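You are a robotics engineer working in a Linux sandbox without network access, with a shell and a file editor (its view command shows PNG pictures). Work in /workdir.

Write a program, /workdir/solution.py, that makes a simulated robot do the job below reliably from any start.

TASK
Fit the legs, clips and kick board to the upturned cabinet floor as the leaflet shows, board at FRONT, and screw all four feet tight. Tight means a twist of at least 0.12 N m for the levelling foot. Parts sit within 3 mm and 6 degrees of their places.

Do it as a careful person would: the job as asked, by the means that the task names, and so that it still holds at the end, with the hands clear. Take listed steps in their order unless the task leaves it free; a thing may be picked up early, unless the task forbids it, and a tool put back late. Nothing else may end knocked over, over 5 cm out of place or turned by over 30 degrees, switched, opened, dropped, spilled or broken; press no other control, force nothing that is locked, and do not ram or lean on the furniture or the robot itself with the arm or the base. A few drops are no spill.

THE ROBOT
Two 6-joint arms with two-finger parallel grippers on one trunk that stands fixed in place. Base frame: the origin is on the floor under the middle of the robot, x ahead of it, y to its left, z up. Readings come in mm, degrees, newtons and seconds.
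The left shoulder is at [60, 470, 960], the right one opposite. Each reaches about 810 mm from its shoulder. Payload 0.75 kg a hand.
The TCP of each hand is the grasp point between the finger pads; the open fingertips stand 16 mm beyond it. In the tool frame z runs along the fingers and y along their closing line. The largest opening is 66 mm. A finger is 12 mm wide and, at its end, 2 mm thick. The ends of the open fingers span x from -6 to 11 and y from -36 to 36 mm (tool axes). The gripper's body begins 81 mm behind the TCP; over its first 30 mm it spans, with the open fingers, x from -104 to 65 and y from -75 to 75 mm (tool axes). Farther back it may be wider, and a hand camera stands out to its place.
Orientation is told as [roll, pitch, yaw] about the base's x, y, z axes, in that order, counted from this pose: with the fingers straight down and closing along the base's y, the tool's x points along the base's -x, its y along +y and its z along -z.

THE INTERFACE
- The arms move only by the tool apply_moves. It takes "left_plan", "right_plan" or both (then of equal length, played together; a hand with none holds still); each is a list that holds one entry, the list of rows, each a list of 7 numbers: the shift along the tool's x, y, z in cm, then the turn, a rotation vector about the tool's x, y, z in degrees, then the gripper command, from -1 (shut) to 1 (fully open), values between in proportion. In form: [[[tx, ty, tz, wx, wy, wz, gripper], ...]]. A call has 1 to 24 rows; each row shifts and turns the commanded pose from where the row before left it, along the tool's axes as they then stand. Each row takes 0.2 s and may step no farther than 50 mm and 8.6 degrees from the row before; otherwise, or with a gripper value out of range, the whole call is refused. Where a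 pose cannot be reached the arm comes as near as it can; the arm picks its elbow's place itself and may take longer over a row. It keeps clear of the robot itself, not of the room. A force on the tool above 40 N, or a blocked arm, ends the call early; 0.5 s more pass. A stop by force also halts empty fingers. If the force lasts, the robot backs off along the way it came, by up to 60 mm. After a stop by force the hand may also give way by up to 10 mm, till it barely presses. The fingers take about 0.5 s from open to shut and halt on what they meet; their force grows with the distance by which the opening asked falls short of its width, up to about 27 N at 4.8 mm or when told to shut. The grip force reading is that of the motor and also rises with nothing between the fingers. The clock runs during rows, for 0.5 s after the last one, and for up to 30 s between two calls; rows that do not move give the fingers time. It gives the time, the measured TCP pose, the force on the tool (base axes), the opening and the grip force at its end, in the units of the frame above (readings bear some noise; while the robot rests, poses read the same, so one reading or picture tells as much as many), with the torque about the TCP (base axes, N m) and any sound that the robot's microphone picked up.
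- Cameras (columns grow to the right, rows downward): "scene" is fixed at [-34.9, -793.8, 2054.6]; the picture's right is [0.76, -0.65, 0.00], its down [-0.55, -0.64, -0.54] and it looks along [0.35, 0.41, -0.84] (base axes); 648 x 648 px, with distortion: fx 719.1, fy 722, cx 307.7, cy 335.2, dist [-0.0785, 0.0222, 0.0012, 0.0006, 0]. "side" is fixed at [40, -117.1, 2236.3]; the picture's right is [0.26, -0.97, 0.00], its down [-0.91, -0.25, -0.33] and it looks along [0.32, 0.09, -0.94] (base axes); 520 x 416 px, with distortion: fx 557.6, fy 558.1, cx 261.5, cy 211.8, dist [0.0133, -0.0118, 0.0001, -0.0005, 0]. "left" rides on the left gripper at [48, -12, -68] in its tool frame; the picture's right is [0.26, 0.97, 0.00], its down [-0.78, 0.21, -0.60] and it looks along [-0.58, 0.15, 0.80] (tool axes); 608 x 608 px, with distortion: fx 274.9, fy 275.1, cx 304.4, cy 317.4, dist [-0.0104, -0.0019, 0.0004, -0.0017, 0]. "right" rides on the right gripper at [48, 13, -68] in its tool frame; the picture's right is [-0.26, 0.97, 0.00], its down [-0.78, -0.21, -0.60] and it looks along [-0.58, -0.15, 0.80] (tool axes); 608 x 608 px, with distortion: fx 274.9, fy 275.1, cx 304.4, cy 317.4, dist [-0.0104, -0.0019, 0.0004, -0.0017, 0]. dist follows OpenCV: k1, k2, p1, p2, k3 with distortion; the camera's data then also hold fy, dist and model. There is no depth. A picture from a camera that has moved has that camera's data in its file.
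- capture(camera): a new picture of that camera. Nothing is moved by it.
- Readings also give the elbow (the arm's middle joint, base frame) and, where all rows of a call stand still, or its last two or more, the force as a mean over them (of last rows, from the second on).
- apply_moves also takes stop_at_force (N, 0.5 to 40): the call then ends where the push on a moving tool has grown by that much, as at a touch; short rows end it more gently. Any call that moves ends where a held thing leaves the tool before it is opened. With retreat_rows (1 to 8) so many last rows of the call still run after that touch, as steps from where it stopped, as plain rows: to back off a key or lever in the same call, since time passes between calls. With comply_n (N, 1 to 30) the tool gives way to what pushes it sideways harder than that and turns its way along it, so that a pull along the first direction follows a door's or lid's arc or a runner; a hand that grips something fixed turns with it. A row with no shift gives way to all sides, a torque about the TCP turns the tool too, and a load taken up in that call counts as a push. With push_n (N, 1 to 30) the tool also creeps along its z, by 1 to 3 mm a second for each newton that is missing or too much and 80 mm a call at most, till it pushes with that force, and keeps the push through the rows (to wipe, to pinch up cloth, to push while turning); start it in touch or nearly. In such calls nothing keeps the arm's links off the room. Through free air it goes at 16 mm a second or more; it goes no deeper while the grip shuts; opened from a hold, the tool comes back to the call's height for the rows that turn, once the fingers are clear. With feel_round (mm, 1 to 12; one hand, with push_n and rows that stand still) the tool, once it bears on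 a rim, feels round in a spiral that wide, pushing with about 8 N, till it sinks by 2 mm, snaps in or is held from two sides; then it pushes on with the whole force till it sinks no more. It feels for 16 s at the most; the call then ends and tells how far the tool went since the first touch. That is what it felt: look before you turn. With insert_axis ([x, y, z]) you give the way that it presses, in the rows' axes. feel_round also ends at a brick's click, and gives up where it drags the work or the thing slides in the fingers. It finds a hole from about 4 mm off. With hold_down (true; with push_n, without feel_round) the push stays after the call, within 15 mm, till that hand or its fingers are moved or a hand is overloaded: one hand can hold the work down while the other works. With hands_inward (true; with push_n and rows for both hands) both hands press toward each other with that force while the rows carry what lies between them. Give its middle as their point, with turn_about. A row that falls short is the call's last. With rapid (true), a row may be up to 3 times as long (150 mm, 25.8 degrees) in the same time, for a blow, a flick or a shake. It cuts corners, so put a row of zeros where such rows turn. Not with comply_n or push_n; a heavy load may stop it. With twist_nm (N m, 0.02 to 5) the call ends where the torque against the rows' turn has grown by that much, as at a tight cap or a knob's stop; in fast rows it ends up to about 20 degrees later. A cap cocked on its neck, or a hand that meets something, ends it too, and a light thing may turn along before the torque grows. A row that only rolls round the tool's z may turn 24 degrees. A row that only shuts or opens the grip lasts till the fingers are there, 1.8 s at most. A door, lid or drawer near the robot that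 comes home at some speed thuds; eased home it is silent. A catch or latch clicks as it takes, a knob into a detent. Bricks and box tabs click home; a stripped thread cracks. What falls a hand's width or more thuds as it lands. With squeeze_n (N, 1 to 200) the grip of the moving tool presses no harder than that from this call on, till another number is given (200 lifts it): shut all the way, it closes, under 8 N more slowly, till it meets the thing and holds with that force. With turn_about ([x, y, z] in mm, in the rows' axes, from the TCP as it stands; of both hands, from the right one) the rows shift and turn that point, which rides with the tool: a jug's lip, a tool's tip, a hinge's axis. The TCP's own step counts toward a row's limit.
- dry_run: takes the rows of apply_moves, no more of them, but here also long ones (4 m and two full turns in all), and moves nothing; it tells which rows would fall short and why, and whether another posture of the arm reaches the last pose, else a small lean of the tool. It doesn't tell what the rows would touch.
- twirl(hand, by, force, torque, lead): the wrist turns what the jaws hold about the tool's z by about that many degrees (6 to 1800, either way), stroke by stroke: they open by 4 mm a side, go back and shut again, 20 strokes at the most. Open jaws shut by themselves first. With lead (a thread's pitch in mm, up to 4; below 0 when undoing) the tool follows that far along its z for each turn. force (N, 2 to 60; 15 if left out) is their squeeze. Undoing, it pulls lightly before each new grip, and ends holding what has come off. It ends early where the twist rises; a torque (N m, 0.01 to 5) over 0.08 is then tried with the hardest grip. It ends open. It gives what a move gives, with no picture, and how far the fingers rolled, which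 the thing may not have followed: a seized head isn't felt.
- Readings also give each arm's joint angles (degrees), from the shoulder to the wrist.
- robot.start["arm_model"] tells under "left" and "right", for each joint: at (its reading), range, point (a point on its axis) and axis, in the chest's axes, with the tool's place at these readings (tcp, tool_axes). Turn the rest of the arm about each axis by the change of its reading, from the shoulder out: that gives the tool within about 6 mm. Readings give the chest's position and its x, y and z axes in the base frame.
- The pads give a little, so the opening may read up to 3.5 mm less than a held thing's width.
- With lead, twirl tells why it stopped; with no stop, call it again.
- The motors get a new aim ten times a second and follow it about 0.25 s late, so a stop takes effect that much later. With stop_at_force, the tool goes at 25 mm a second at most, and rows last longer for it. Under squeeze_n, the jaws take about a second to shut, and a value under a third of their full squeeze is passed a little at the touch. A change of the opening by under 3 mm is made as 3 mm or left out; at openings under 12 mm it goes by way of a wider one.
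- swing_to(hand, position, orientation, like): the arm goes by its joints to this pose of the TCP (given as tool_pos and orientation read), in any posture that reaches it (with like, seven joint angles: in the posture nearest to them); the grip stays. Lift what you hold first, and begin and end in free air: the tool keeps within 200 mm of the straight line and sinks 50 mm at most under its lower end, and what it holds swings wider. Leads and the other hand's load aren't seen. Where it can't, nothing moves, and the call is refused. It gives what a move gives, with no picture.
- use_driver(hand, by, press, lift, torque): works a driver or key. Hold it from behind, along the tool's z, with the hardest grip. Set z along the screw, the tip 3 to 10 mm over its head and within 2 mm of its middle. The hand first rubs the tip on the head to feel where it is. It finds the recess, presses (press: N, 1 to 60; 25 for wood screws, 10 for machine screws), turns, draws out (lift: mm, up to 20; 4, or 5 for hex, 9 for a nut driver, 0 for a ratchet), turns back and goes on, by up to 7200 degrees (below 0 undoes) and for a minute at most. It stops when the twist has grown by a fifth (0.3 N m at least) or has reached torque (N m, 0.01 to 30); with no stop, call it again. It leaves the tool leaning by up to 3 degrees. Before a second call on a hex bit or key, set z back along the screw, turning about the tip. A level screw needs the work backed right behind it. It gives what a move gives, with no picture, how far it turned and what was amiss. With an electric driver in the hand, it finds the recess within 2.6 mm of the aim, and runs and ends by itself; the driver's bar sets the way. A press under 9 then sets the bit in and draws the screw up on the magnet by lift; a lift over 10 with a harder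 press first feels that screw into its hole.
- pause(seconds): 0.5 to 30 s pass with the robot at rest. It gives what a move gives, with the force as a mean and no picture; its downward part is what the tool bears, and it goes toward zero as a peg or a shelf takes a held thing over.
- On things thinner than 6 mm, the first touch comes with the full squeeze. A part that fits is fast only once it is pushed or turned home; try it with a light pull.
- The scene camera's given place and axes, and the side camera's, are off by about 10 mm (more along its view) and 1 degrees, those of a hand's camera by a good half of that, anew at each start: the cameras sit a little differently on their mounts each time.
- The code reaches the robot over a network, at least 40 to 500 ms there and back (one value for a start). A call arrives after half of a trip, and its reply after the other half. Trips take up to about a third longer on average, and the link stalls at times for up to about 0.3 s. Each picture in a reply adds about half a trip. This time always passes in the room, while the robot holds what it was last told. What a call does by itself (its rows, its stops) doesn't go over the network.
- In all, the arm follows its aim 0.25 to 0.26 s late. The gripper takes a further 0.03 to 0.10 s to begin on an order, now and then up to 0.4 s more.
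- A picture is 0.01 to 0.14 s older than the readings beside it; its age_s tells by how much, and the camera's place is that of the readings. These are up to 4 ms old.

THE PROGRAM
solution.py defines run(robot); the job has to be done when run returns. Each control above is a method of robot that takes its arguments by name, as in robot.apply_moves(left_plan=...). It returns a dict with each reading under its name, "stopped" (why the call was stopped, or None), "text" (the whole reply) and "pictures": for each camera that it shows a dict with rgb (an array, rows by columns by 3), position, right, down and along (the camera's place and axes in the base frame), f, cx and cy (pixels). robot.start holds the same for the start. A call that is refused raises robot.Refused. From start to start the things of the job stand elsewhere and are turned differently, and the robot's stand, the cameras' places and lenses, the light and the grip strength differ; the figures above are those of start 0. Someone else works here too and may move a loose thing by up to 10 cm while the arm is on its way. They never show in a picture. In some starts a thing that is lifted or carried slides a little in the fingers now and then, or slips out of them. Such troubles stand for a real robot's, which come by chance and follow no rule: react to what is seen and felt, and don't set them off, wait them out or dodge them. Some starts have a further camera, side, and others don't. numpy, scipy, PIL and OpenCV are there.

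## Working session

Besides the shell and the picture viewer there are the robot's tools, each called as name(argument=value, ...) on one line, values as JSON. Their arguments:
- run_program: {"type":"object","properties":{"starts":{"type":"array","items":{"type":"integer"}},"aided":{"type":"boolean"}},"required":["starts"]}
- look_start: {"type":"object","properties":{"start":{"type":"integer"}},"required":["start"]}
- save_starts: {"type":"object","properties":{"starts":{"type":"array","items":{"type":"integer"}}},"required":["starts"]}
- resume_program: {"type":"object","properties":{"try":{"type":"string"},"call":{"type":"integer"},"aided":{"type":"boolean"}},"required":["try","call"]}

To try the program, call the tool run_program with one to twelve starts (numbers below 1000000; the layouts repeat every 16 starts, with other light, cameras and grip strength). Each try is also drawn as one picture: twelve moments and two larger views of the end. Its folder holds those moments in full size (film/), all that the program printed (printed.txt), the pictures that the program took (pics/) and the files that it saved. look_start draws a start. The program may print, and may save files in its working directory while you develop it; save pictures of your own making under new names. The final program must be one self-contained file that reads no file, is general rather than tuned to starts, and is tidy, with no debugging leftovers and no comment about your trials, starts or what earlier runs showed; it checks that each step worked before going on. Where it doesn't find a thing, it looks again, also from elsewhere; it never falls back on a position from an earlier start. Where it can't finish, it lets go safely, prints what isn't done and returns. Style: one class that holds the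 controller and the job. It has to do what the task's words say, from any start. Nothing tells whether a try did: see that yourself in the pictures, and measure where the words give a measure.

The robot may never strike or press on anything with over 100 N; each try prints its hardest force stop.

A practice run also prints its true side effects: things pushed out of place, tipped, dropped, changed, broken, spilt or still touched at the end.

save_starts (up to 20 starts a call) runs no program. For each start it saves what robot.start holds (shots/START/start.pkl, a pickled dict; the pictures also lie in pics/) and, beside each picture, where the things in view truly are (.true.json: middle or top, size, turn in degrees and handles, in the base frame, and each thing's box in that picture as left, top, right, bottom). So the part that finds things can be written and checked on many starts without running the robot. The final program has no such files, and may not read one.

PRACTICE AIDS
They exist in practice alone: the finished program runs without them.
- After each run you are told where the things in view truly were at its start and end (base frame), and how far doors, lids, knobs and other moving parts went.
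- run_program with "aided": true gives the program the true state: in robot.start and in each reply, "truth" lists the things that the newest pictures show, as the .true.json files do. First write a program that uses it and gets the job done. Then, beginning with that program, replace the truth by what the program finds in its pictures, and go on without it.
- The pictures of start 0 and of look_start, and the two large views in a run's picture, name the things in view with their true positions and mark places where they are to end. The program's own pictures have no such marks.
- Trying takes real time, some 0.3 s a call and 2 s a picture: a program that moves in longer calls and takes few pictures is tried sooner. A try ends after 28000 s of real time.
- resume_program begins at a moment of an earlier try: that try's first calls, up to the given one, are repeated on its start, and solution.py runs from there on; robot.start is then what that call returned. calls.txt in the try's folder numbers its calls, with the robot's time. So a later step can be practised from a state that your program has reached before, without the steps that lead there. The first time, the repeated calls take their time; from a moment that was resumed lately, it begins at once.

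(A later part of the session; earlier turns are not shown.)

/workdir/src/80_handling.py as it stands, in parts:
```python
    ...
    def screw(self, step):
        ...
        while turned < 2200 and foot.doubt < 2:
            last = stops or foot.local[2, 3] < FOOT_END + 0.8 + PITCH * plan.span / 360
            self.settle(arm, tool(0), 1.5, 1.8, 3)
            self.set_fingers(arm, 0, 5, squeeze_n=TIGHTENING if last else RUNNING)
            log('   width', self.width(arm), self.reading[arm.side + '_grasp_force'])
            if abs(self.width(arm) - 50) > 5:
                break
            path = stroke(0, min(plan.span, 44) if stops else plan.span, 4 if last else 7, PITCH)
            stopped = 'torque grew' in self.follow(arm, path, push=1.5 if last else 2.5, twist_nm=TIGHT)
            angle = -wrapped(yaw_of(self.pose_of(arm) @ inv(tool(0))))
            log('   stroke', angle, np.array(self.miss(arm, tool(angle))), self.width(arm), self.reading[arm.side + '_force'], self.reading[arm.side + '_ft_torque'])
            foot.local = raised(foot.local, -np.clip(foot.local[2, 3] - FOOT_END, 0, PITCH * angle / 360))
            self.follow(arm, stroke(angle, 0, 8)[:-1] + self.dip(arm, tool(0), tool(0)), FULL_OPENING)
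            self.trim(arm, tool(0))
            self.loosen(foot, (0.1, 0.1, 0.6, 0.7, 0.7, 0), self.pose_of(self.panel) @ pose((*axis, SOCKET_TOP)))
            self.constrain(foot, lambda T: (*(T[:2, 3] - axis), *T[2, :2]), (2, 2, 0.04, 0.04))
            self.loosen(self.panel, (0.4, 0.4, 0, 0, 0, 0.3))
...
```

run_program(starts=[34,35,36,37,38,39,40,41], aided=true)

```text
start 34: the program ran to its end; ended at 1497 s after 554 calls; force stops 0; side effects: plinth leg1 on the floor; plinth leg3 on the floor; picture: runs/019_start34/film.png
truly, at the start (base frame, mm): cabinet floor panel middle [537.0, -7.0, 769.0], turned -95.0 degrees; cabinet leg middle [406.0, -221.0, 793.0], turned -78.0 degrees; cabinet leg middle [425.0, -313.0, 793.0], turned -106.0 degrees; cabinet leg middle [488.0, -209.0, 793.0], turned -80.0 degrees; cabinet leg middle [497.0, -289.0, 793.0], turned -104.0 degrees; kick board clip middle [484.0, 350.0, 757.0], turned -115.0 degrees; kick board clip middle [585.0, 308.0, 757.0], turned -94.0 degrees; oak kick board middle [526.0, 220.0, 804.0], turned 180.0 degrees; levelling foot middle [566.0, -221.0, 768.0], turned -87.0 degrees; levelling foot middle [587.0, -298.0, 768.0], turned -98.0 degrees; levelling foot middle [642.0, -215.0, 768.0], turned -65.0 degrees; levelling foot middle [671.0, -296.0, 768.0], turned -85.0 degrees; board rest middle [526.0, 227.0, 763.0], turned 180.0 degrees; bearing ring middle [430.0, 425.0, 754.0], turned -90.0 degrees
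truly, at the end (base frame, mm): cabinet floor panel middle [536.0, -7.0, 769.0], turned -95.0 degrees; cabinet leg middle [615.0, -119.0, 815.0], turned -95.0 degrees; cabinet leg middle [464.0, -406.0, 19.0], turned 134.0 degrees; cabinet leg middle [203.0, -53.0, 64.0], turned 174.0 degrees; cabinet leg middle [145.0, -536.0, 19.0], turned -168.0 degrees; kick board clip middle [484.0, 350.0, 757.0], turned -115.0 degrees; kick board clip middle [585.0, 308.0, 757.0], turned -94.0 degrees; oak kick board middle [526.0, 220.0, 804.0], turned 180.0 degrees; levelling foot middle [577.0, -229.0, 768.0], turned -84.0 degrees; levelling foot middle [587.0, -298.0, 768.0], turned -98.0 degrees; levelling foot middle [642.0, -215.0, 768.0], turned -65.0 degrees; levelling foot middle [671.0, -296.0, 768.0], turned -85.0 degrees; bearing ring middle [430.0, 425.0, 754.0], turned -90.0 degrees; bearing ring middle [430.0, 510.0, 754.0], turned -90.0 degrees; faucet cartridge middle [518.0, 510.0, 782.0], turned -90.0 degrees; cartridge nut middle [520.0, 425.0, 759.0], turned -90.0 degrees
Gave up: a leg is not where it was.
Not done: front left leg, front left clip, rear right foot, front left foot.
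calls 554 time 1496.6 undone ['front left leg', 'front left clip', 'rear right foot', 'front left foot'] failures 7

start 35: the program ran to its end; ended at 928 s after 419 calls; force stops 0; side effects: plinth leg3 on the floor; picture: runs/019_start35/film.png
truly, at the start (base frame, mm): cabinet floor panel middle [567.0, 49.0, 769.0], turned -88.0 degrees; cabinet leg middle [386.0, -143.0, 793.0], turned -56.0 degrees; cabinet leg middle [380.0, -237.0, 793.0], turned -83.0 degrees; cabinet leg middle [465.0, -162.0, 793.0], turned -108.0 degrees; cabinet leg middle [476.0, -266.0, 793.0], turned -87.0 degrees; kick board clip middle [472.0, 397.0, 757.0], turned -65.0 degrees; kick board clip middle [603.0, 374.0, 757.0], turned -91.0 degrees; oak kick board middle [494.0, 253.0, 804.0], turned -173.0 degrees; levelling foot middle [560.0, -162.0, 768.0], turned -75.0 degrees; levelling foot middle [565.0, -266.0, 768.0], turned -81.0 degrees; levelling foot middle [656.0, -176.0, 768.0], turned -92.0 degrees; levelling foot middle [700.0, -262.0, 768.0], turned -77.0 degrees; board rest middle [493.0, 260.0, 763.0], turned -173.0 degrees
truly, at the end (base frame, mm): cabinet floor panel middle [566.0, 50.0, 769.0], turned -88.0 degrees; cabinet leg middle [657.0, -53.0, 815.0], turned 92.0 degrees; cabinet leg middle [505.0, 153.0, 815.0], turned 2.0 degrees; cabinet leg middle [466.0, -113.0, 779.0], turned -172.0 degrees; cabinet leg middle [393.0, -160.0, 19.0], turned -133.0 degrees; kick board clip middle [493.0, 153.0, 799.0], turned -89.0 degrees; kick board clip middle [505.0, 330.0, 757.0], turned -149.0 degrees; oak kick board middle [494.0, 253.0, 804.0], turned -173.0 degrees; levelling foot middle [505.0, 153.0, 859.0], turned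 12.0 degrees; levelling foot middle [596.0, -204.0, 768.0], turned -82.0 degrees; levelling foot middle [715.0, -158.0, 773.0], turned -179.0 degrees; levelling foot middle [657.0, -53.0, 859.0], turned -86.0 degrees; bearing ring middle [430.0, 475.0, 754.0], turned -90.0 degrees; bearing ring middle [430.0, 560.0, 754.0], turned -90.0 degrees; cartridge nut middle [520.0, 475.0, 759.0], turned -90.0 degrees; faucet cartridge middle [518.0, 560.0, 782.0], turned -90.0 degrees
All parts are in place and all feet are tight.
calls 419 time 928.0 undone [] failures 6

start 36: the program ran to its end; ended at 1082 s after 481 calls; force stops 0; side effects: plinth leg0 on the floor; picture: runs/019_start36/film.png
truly, at the start (base frame, mm): cabinet floor panel middle [524.0, -3.0, 769.0], turned -89.0 degrees; cabinet leg middle [420.0, -215.0, 793.0], turned -92.0 degrees; cabinet leg middle [416.0, -301.0, 793.0], turned -87.0 degrees; cabinet leg middle [511.0, -216.0, 793.0], turned -95.0 degrees; cabinet leg middle [505.0, -294.0, 793.0], turned -88.0 degrees; kick board clip middle [409.0, 321.0, 757.0], turned -89.0 degrees; kick board clip middle [612.0, 326.0, 757.0], turned -95.0 degrees; oak kick board middle [529.0, 199.0, 804.0], turned 179.0 degrees; levelling foot middle [581.0, -219.0, 768.0], turned -82.0 degrees; levelling foot middle [580.0, -309.0, 768.0], turned -82.0 degrees; levelling foot middle [747.0, -203.0, 768.0], turned -81.0 degrees; levelling foot middle [690.0, -294.0, 768.0], turned -113.0 degrees; board rest middle [530.0, 205.0, 763.0], turned 179.0 degrees; bearing ring middle [430.0, 425.0, 754.0], turned -90.0 degrees
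truly, at the end (base frame, mm): cabinet floor panel middle [523.0, -4.0, 769.0], turned -89.0 degrees; cabinet leg middle [172.0, -318.0, 19.0], turned -22.0 degrees; cabinet leg middle [613.0, -107.0, 815.0], turned -89.0 degrees; cabinet leg middle [464.0, 100.0, 815.0], turned -89.0 degrees; cabinet leg middle [597.0, 7.0, 787.0], turned -128.0 degrees; kick board clip middle [420.0, 262.0, 757.0], turned -88.0 degrees; kick board clip middle [452.0, 100.0, 799.0], turned -89.0 degrees; oak kick board middle [529.0, 195.0, 804.0], turned -177.0 degrees; levelling foot middle [391.0, -315.0, 772.0], turned 29.0 degrees; levelling foot middle [613.0, -107.0, 859.0], turned -92.0 degrees; levelling foot middle [747.0, -203.0, 768.0], turned -81.0 degrees; levelling foot middle [464.0, 100.0, 859.0], turned -60.0 degrees; bearing ring middle [430.0, 425.0, 754.0], turned -90.0 degrees; bearing ring middle [430.0, 510.0, 754.0], turned -90.0 degrees; faucet cartridge middle [518.0, 510.0, 782.0], turned -90.0 degrees; cartridge nut middle [520.0, 425.0, 759.0], turned -90.0 degrees
All parts are in place and all feet are tight.
calls 481 time 1081.7 undone [] failures 5

start 37: the program ran to its end; ended at 710 s after 290 calls; force stops 0; side effects: none; picture: runs/019_start37/film.png
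truly, at the start (base frame, mm): cabinet floor panel middle [540.0, 33.0, 769.0], turned -85.0 degrees; cabinet leg middle [384.0, -166.0, 793.0], turned -113.0 degrees; cabinet leg middle [396.0, -256.0, 793.0], turned -75.0 degrees; cabinet leg middle [467.0, -170.0, 793.0], turned -87.0 degrees; cabinet leg middle [469.0, -263.0, 793.0], turned -98.0 degrees; kick board clip middle [471.0, 380.0, 757.0], turned -117.0 degrees; kick board clip middle [613.0, 385.0, 757.0], turned -114.0 degrees; oak kick board middle [557.0, 268.0, 804.0], turned -179.0 degrees; levelling foot middle [597.0, -181.0, 768.0], turned -87.0 degrees; levelling foot middle [542.0, -254.0, 768.0], turned -88.0 degrees; levelling foot middle [674.0, -170.0, 768.0], turned -105.0 degrees; levelling foot middle [617.0, -253.0, 768.0], turned -99.0 degrees; board rest middle [557.0, 275.0, 763.0], turned -179.0 degrees; bearing ring middle [430.0, 475.0, 754.0], turned -90.0 degrees
truly, at the end (base frame, mm): cabinet floor panel middle [542.0, 47.0, 769.0], turned -83.0 degrees; cabinet leg middle [643.0, -46.0, 815.0], turned -83.0 degrees; cabinet leg middle [471.0, 143.0, 815.0], turned -83.0 degrees; cabinet leg middle [466.0, -174.0, 793.0], turned -87.0 degrees; cabinet leg middle [469.0, -263.0, 793.0], turned -98.0 degrees; kick board clip middle [591.0, 353.0, 757.0], turned 39.0 degrees; kick board clip middle [459.0, 141.0, 799.0], turned -83.0 degrees; oak kick board middle [553.0, 250.0, 804.0], turned -164.0 degrees; levelling foot middle [643.0, -46.0, 859.0], turned -124.0 degrees; levelling foot middle [542.0, -254.0, 768.0], turned -88.0 degrees; levelling foot middle [624.0, -160.0, 768.0], turned 112.0 degrees; levelling foot middle [617.0, -253.0, 768.0], turned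 -99.0 degrees; bearing ring middle [430.0, 475.0, 754.0], turned -90.0 degrees; bearing ring middle [430.0, 560.0, 754.0], turned -90.0 degrees; cartridge nut middle [520.0, 475.0, 759.0], turned -90.0 degrees; faucet cartridge middle [518.0, 560.0, 782.0], turned -90.0 degrees
Gave up: a foot is not where it was.
Not done: front left foot.
calls 290 time 710.0 undone ['front left foot'] failures 10

start 38: the program ran to its end; ended at 830 s after 288 calls; force stops 0; side effects: none; picture: runs/019_start38/film.png
truly, at the start (base frame, mm): cabinet floor panel middle [534.0, -12.0, 769.0], turned -85.0 degrees; cabinet leg middle [430.0, -206.0, 793.0], turned -95.0 degrees; cabinet leg middle [425.0, -311.0, 793.0], turned -90.0 degrees; cabinet leg middle [492.0, -224.0, 793.0], turned -89.0 degrees; cabinet leg middle [495.0, -318.0, 793.0], turned -111.0 degrees; kick board clip middle [436.0, 315.0, 757.0], turned -117.0 degrees; kick board clip middle [539.0, 318.0, 757.0], turned -56.0 degrees; oak kick board middle [495.0, 190.0, 804.0], turned -177.0 degrees; levelling foot middle [562.0, -211.0, 768.0], turned -88.0 degrees; levelling foot middle [582.0, -307.0, 768.0], turned -121.0 degrees; levelling foot middle [639.0, -219.0, 768.0], turned -87.0 degrees; levelling foot middle [696.0, -324.0, 768.0], turned -92.0 degrees; board rest middle [495.0, 197.0, 763.0], turned -177.0 degrees
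truly, at the end (base frame, mm): cabinet floor panel middle [532.0, -13.0, 769.0], turned -85.0 degrees; cabinet leg middle [466.0, 87.0, 815.0], turned -85.0 degrees; cabinet leg middle [628.0, -111.0, 815.0], turned -86.0 degrees; cabinet leg middle [524.0, -230.0, 768.0], turned -29.0 degrees; cabinet leg middle [534.0, -176.0, 773.0], turned -78.0 degrees; kick board clip middle [455.0, 86.0, 799.0], turned -85.0 degrees; kick board clip middle [509.0, 236.0, 764.0], turned -43.0 degrees; oak kick board middle [495.0, 190.0, 804.0], turned -177.0 degrees; levelling foot middle [572.0, -220.0, 768.0], turned -79.0 degrees; levelling foot middle [628.0, -111.0, 859.0], turned -126.0 degrees; levelling foot middle [527.0, -109.0, 795.0], turned -85.0 degrees; levelling foot middle [696.0, -246.0, 777.0], turned -122.0 degrees; bearing ring middle [430.0, 425.0, 754.0], turned -90.0 degrees; bearing ring middle [430.0, 510.0, 754.0], turned -90.0 degrees; faucet cartridge middle [518.0, 510.0, 782.0], turned -90.0 degrees; cartridge nut middle [520.0, 425.0, 759.0], turned -90.0 degrees
Gave up: a foot is not where it was.
Not done: front left foot.
calls 288 time 830.0 undone ['front left foot'] failures 10

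start 39: the program ran to its end; ended at 864 s after 357 calls; force stops 0; side effects: none; picture: runs/019_start39/film.png
truly, at the start (base frame, mm): cabinet floor panel middle [560.0, -6.0, 769.0], turned -82.0 degrees; cabinet leg middle [412.0, -215.0, 793.0], turned -96.0 degrees; cabinet leg middle [414.0, -285.0, 793.0], turned -103.0 degrees; cabinet leg middle [491.0, -208.0, 793.0], turned -96.0 degrees; cabinet leg middle [502.0, -299.0, 793.0], turned -81.0 degrees; kick board clip middle [464.0, 299.0, 757.0], turned -75.0 degrees; kick board clip middle [559.0, 318.0, 757.0], turned -119.0 degrees; oak kick board middle [526.0, 202.0, 804.0], turned 175.0 degrees; levelling foot middle [596.0, -220.0, 768.0], turned -85.0 degrees; levelling foot middle [589.0, -306.0, 768.0], turned -92.0 degrees; levelling foot middle [693.0, -226.0, 768.0], turned -92.0 degrees; levelling foot middle [690.0, -296.0, 768.0], turned -92.0 degrees; board rest middle [527.0, 208.0, 763.0], turned 175.0 degrees; bearing ring middle [430.0, 425.0, 754.0], turned -90.0 degrees; cartridge nut middle [520.0, 425.0, 759.0], turned -90.0 degrees
truly, at the end (base frame, mm): cabinet floor panel middle [560.0, -8.0, 769.0], turned -82.0 degrees; cabinet leg middle [430.0, -265.0, 793.0], turned 158.0 degrees; cabinet leg middle [661.0, -100.0, 815.0], turned -172.0 degrees; cabinet leg middle [551.0, -245.0, 769.0], turned -161.0 degrees; cabinet leg middle [488.0, 88.0, 815.0], turned -82.0 degrees; kick board clip middle [464.0, 299.0, 757.0], turned -75.0 degrees; kick board clip middle [476.0, 87.0, 799.0], turned -81.0 degrees; oak kick board middle [526.0, 202.0, 804.0], turned 175.0 degrees; levelling foot middle [488.0, 88.0, 859.0], turned -70.0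 degrees; levelling foot middle [661.0, -100.0, 859.0], turned -43.0 degrees; levelling foot middle [682.0, -195.0, 768.0], turned -92.0 degrees; levelling foot middle [636.0, -177.0, 768.0], turned -168.0 degrees; bearing ring middle [430.0, 425.0, 754.0], turned -90.0 degrees; bearing ring middle [430.0, 510.0, 754.0], turned -90.0 degrees; faucet cartridge middle [518.0, 510.0, 782.0], turned -90.0 degrees; cartridge nut middle [520.0, 425.0, 759.0], turned -90.0 degrees
All parts are in place and all feet are tight.
calls 357 time 863.9 undone [] failures 8

start 40: the program ran to its end; ended at 545 s after 279 calls; force stops 0; side effects: plinth leg1 on the floor; picture: runs/019_start40/film.png
truly, at the start (base frame, mm): cabinet floor panel middle [559.0, 4.0, 769.0], turned -94.0 degrees; cabinet leg middle [429.0, -200.0, 793.0], turned -93.0 degrees; cabinet leg middle [405.0, -283.0, 793.0], turned -88.0 degrees; cabinet leg middle [500.0, -217.0, 793.0], turned -83.0 degrees; cabinet leg middle [500.0, -320.0, 793.0], turned -94.0 degrees; kick board clip middle [415.0, 302.0, 757.0], turned -76.0 degrees; kick board clip middle [572.0, 323.0, 757.0], turned -120.0 degrees; oak kick board middle [516.0, 209.0, 804.0], turned 177.0 degrees; levelling foot middle [591.0, -204.0, 768.0], turned -101.0 degrees; levelling foot middle [591.0, -297.0, 768.0], turned -97.0 degrees; levelling foot middle [665.0, -215.0, 768.0], turned -90.0 degrees; levelling foot middle [775.0, -283.0, 768.0], turned -117.0 degrees; board rest middle [516.0, 216.0, 763.0], turned 177.0 degrees; bearing ring middle [430.0, 425.0, 754.0], turned -90.0 degrees; cartridge nut middle [520.0, 425.0, 759.0], turned -90.0 degrees
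truly, at the end (base frame, mm): cabinet floor panel middle [559.0, 4.0, 769.0], turned -94.0 degrees; cabinet leg middle [429.0, -200.0, 793.0], turned -93.0 degrees; cabinet leg middle [203.0, -754.0, 19.0], turned 143.0 degrees; cabinet leg middle [509.0, 113.0, 815.0], turned -94.0 degrees; cabinet leg middle [639.0, -107.0, 815.0], turned 86.0 degrees; kick board clip middle [415.0, 302.0, 757.0], turned -76.0 degrees; kick board clip middle [497.0, 114.0, 799.0], turned -94.0 degrees; oak kick board middle [516.0, 209.0, 804.0], turned 177.0 degrees; levelling foot middle [509.0, 113.0, 859.0], turned 0.0 degrees; levelling foot middle [639.0, -107.0, 859.0], turned -101.0 degrees; levelling foot middle [665.0, -215.0, 768.0], turned -90.0 degrees; levelling foot middle [775.0, -283.0, 768.0], turned -117.0 degrees; bearing ring middle [430.0, 425.0, 754.0], turned -90.0 degrees; bearing ring middle [430.0, 510.0, 754.0], turned -90.0 degrees; faucet cartridge middle [518.0, 510.0, 782.0], turned -90.0 degrees; cartridge nut middle [520.0, 425.0, 759.0], turned -90.0 degrees
All parts are in place and all feet are tight.
calls 279 time 545.0 undone [] failures 6

start 41: the program ran to its end; ended at 698 s after 338 calls; force stops 0; side effects: none; picture: runs/019_start41/film.png
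truly, at the start (base frame, mm): cabinet floor panel middle [564.0, -10.0, 769.0], turned -82.0 degrees; cabinet leg middle [374.0, -103.0, 793.0], turned -80.0 degrees; cabinet leg middle [370.0, -196.0, 793.0], turned -85.0 degrees; cabinet leg middle [466.0, -225.0, 793.0], turned -97.0 degrees; cabinet leg middle [450.0, -316.0, 793.0], turned -81.0 degrees; kick board clip middle [501.0, 294.0, 757.0], turned -89.0 degrees; kick board clip middle [633.0, 309.0, 757.0], turned -99.0 degrees; oak kick board middle [509.0, 213.0, 804.0], turned 178.0 degrees; levelling foot middle [553.0, -218.0, 768.0], turned -96.0 degrees; levelling foot middle [589.0, -290.0, 768.0], turned -90.0 degrees; levelling foot middle [648.0, -221.0, 768.0], turned -89.0 degrees; levelling foot middle [675.0, -316.0, 768.0], turned -72.0 degrees; board rest middle [509.0, 220.0, 763.0], turned 178.0 degrees
truly, at the end (base frame, mm): cabinet floor panel middle [564.0, -10.0, 769.0], turned -82.0 degrees; cabinet leg middle [666.0, -102.0, 815.0], turned -82.0 degrees; cabinet leg middle [370.0, -196.0, 793.0], turned -85.0 degrees; cabinet leg middle [466.0, -225.0, 793.0], turned -97.0 degrees; cabinet leg middle [492.0, 86.0, 815.0], turned -82.0 degrees; kick board clip middle [481.0, 84.0, 799.0], turned -82.0 degrees; kick board clip middle [648.0, 302.0, 757.0], turned -94.0 degrees; oak kick board middle [509.0, 213.0, 804.0], turned 178.0 degrees; levelling foot middle [553.0, -218.0, 768.0], turned -96.0 degrees; levelling foot middle [590.0, -264.0, 772.0], turned -65.0 degrees; levelling foot middle [492.0, 86.0, 859.0], turned -53.0 degrees; levelling foot middle [666.0, -102.0, 859.0], turned -104.0 degrees; bearing ring middle [430.0, 425.0, 754.0], turned -90.0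 degrees; bearing ring middle [430.0, 510.0, 754.0], turned -90.0 degrees; faucet cartridge middle [518.0, 510.0, 782.0], turned -90.0 degrees; cartridge nut middle [520.0, 425.0, 759.0], turned -90.0 degrees
All parts are in place and all feet are tight.
calls 338 time 697.8 undone [] failures 7
```

```bash
cd /workdir; cat > sum.sh <<'E'
#!/bin/bash
# sum.sh RUNDIR... : plans, drops and setbacks in short
for d in "$@"; do echo "== $d"; grep -E 'SETBACK|DROP|Traceback|Error|search|plan |CHECKPOINT [rf]|like inf|!!' $d/debug.txt | grep -v 'torque grew' | sed -E 's/ +/ /g; s/([0-9])\.[0-9]+/\1/g; s/ time [0-9]+//; s/ call [0-9]+//; s/CHECKPOINT/OK/' | cut -c1-${W:-120} | awk '{k=$0; sub(/^\[[0-9]+\] /,"",k); if(k==p){n++} else {if(n) printf " x%d", n+1; n=0; printf "\n%s", $0}; p=k} END{if(n) printf " x%d", n+1; print ""}'; done
E
chmod +x sum.sh; ./sum.sh runs/019_start3[4578]
```

```text
== runs/019_start34

[26] plan rear right leg [ 427 -311 750. ] right 2 tilt 35 z 48 None
[41] DROP rear right leg [ 475 -263 864]
[42] !! heard thud, thud
[42] SETBACK a leg slipped out of the fingers
[44] search ['leg'] x30
[106] plan rear right leg [ 409 -219 750. ] right 1 tilt 40 z 48 None
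[133] OK rear_right_leg
[133] search ['leg'] x30
[195] plan front left leg [ 499 -287 750. ] right 3 tilt 50 z 49 None
[210] DROP front left leg [498 -97 884]
[211] !! heard thud
[211] SETBACK a leg slipped out of the fingers
[212] !! heard thud, thud
[213] search ['leg'] x30
[285] SETBACK no leg can be brought to its place
[287] search ['leg'] x30
[351] SETBACK no leg can be brought to its place
[353] search ['leg'] x30
[417] plan front left leg [596 500 750. ] left 1 tilt 35 z 48 None
[419] SETBACK a leg is not where it was
[421] search ['leg'] x30
[482] plan front left leg [597 484 750. ] left 1 tilt 35 z 48 None
[485] SETBACK a leg is not where it was
[487] search ['leg'] x30
[548] plan front left leg [594 481 749] left 1 tilt 35 z 48 None
[551] SETBACK a leg is not where it was
== runs/019_start35

[26] plan rear right leg [ 395 -145 750. ] right 6 tilt 55 z 49 None
[39] DROP rear right leg [ 449 -127 862]
[40] SETBACK a leg slipped out of the fingers
[42] search ['leg']
[44] plan rear right leg [ 407 -141 750. ] right 8 tilt 55 z 49 None
[56] like inf
[65] plan rear right leg [ 398 -139 749] right 8 tilt 55 z 49 None
[96] OK rear_right_leg
[96] plan front left leg [ 485 -268 749] right 8 tilt 40 z 48 [-85. -60. 18. -0. 0. 60.]
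[108] DROP front left leg [ 491 -101 864]
[109] !! heard thud, thud
[109] SETBACK a leg slipped out of the fingers
[111] search ['leg'] x30
[183] plan front left leg [ 389 -239 750. ] right 7 tilt 35 z 48 [-105. -40. 18. -0. 0. 60.]
[202] plan front left leg [473 5 767] left 1 tilt 35 z 48 None
[233] OK front_left_leg
[233] search ['leg'] x4
[242] plan front left clip [490 401 750] left 2 tilt 10 z 20 None
[245] SETBACK a clip is not where it was
[247] search ['leg', 'clip']
[249] plan front left clip [623 373 750. ] left 2 tilt 10 z 20 None
[262] DROP front left clip [566 248 867]
[263] SETBACK a clip slipped out of the fingers
[265] search ['clip']
[267] plan front left clip [574 429 750. ] left 2 tilt 10 z 20 None
[299] OK front_left_clip
[299] plan rear right foot [ 575 -269 750. ] right 7 tilt 50 z 36 None
[313] DROP rear right foot [ 616 -174 879]
[314] !! heard thud
[314] SETBACK a foot slipped out of the fingers
[316] search ['foot']
[319] plan rear right foot [ 709 -265 750] right 7 tilt 50 z 36 None
[350] OK rear_right_foot
[350] plan front left foot [ 665 -178 749] right 8 tilt 30 z 37 [-165. -20. 0. 0. 0. 0.]
[362] DROP front left foot [568 -97 869]
[363] SETBACK a foot slipped out of the fingers
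[365] search ['foot'] x4
[373] search ['leg', 'foot']
[375] plan front left foot [ 600 -146 750] right 8 tilt 25 z 37 [-205. -40. 0. 0. 0. 0.]
[377] plan front left foot [ 570 -163 750] right 7 tilt 20 z 36 [-205. -60. 0. 0. 0. 0.]
[395] plan front left foot [372 -15 749] left 0 tilt 20 z 36 None
[418] OK front_left_foot
== runs/019_start37

[26] plan rear right leg [ 383 -170 750. ] right 2 tilt 45 z 49 None
[39] DROP rear right leg [ 508 -119 878]
[40] SETBACK a leg slipped out of the fingers
[42] search ['leg']
[44] plan rear right leg [ 509 -128 773] right 28 tilt 100 z 47 [-165. -222 24 -75 75 65]
[66] plan rear right leg [ 395 -205 773] right 4 tilt 60 z 52 None
[94] OK rear_right_leg
[94] plan front left leg [ 395 -261 750. ] right 5 tilt 50 z 49 None
[108] DROP front left leg [441 -30 872]
[109] SETBACK a leg slipped out of the fingers
[111] search ['leg']
[113] plan front left leg [431 -80 768. ] left 1 tilt 35 z 48 None
[140] OK front_left_leg
[140] plan front left clip [480 372 749] left 2 tilt 10 z 20 None
[153] DROP front left clip [478 237 866]
[154] SETBACK a clip slipped out of the fingers
[156] search ['clip']
[158] search ['board'] x3
[164] plan front left clip [625 372 750. ] left 8 tilt 5 z 20 None
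[192] OK front_left_clip
[192] plan rear right foot [ 605 -189 750] right 7 tilt 40 z 37 None
[206] DROP rear right foot [ 620 -129 859 ]
[207] SETBACK a foot slipped out of the fingers
[209] search ['foot']
[212] plan rear right foot [ 611 -165 750. ] right 5 tilt 40 z 37 None
[234] OK rear_right_foot
[234] plan front left foot [ 675 -174 749] right 9 tilt 45 z 37 None
[244] DROP front left foot [592 -53 884 ]
[245] SETBACK a foot slipped out of the fingers
[247] search ['foot'] x2
[251] plan front left foot [ 638 -169 767] right 13 tilt 55 z 36 None
[254] SETBACK a foot is not where it was
[256] search ['foot']
[259] plan front left foot [ 639 -170 766] right 13 tilt 55 z 36 None
[262] SETBACK a foot is not where it was
[264] search ['foot']
[267] plan front left foot [ 639 -170 766] right 13 tilt 55 z 36 None
[270] SETBACK a foot is not where it was
[272] search ['foot']
[275] plan front left foot [ 639 -171 766] right 13 tilt 55 z 36 None
[278] SETBACK a foot is not where it was
[280] search ['foot']
[283] plan front left foot [ 638 -171 766] right 13 tilt 55 z 36 None
[286] SETBACK a foot is not where it was
== runs/019_start38

[26] search ['board'] x5
[37] plan rear right leg [ 423 -205 749] right 1 tilt 40 z 48 None
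[50] DROP rear right leg [ 487 -175 882]
[51] SETBACK a leg slipped out of the fingers
[53] search ['leg']
[55] plan rear right leg [ 418 -311 750] right 2 tilt 40 z 48 None
[76] OK rear_right_leg
[76] plan front left leg [ 489 -317 750] right 1 tilt 40 z 48 None
[88] DROP front left leg [ 476 -130 868]
[89] SETBACK a leg slipped out of the fingers
[91] search ['leg'] x7
[105] plan front left leg [ 436 -198 750. ] right 1 tilt 40 z 48 None
[133] OK front_left_leg
[133] plan front left clip [542 327 750. ] left 3 tilt 5 z 20 None
[146] DROP front left clip [501 198 872]
[147] !! heard thud
[147] SETBACK a clip slipped out of the fingers
[149] search ['clip']
[151] plan front left clip [439 312 750. ] left 2 tilt 10 z 20 None
[181] OK front_left_clip
[181] plan rear right foot [ 690 -323 750. ] right 2 tilt 30 z 37 None
[194] DROP rear right foot [ 651 -197 897]
[195] SETBACK a foot slipped out of the fingers
[197] search ['foot']
[199] plan rear right foot [ 576 -305 749] right 2 tilt 30 z 37 None
[227] OK rear_right_foot
[227] search ['foot']
[229] plan front left foot [ 631 -217 749] right 4 tilt 35 z 37 None
[241] DROP front left foot [549 -70 852]
[242] SETBACK a foot slipped out of the fingers
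[244] search ['foot']
[246] plan front left foot [ 540 -111 785] right 11 tilt 40 z 37 None
[252] SETBACK a foot is not between the fingers
[254] search ['foot']
[257] plan front left foot [ 539 -111 784] right 11 tilt 45 z 37 None
[260] SETBACK a foot is not where it was
[262] search ['foot']
[265] plan front left foot [ 540 -111 783] right 12 tilt 45 z 37 None
[268] SETBACK a foot is not where it was
[270] search ['foot']
[273] plan front left foot [ 540 -111 783] right 12 tilt 45 z 37 None
[276] SETBACK a foot is not where it was
[278] search ['foot']
[281] plan front left foot [ 540 -111 783] right 12 tilt 45 z 37 None
[284] SETBACK a foot is not where it was
```

```bash
cd /workdir; ls; wc -l src/*
```

```text
__pycache__
an1.py
an2.py
ba2.pkl
build.sh
cams007.pkl
dev
ed.py
fits.py
geo.pkl
mont.py
mv.py
offs.sh
par.sh
pics
resume.txt
runs
seg.sh
shots
solution.py
src
src_bak1
src_bak_015
src_bak_018
start0
sum.sh
summ.py
tr.py
v
why.sh
   162 src/10_geometry.py
   274 src/20_shapes.py
   216 src/30_pictures.py
    91 src/32_seeds.py
    23 src/35_routes.py
   200 src/40_state.py
   167 src/50_motion.py
   244 src/60_seeing.py
   172 src/70_planning.py
   410 src/80_handling.py
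  1959 total
```

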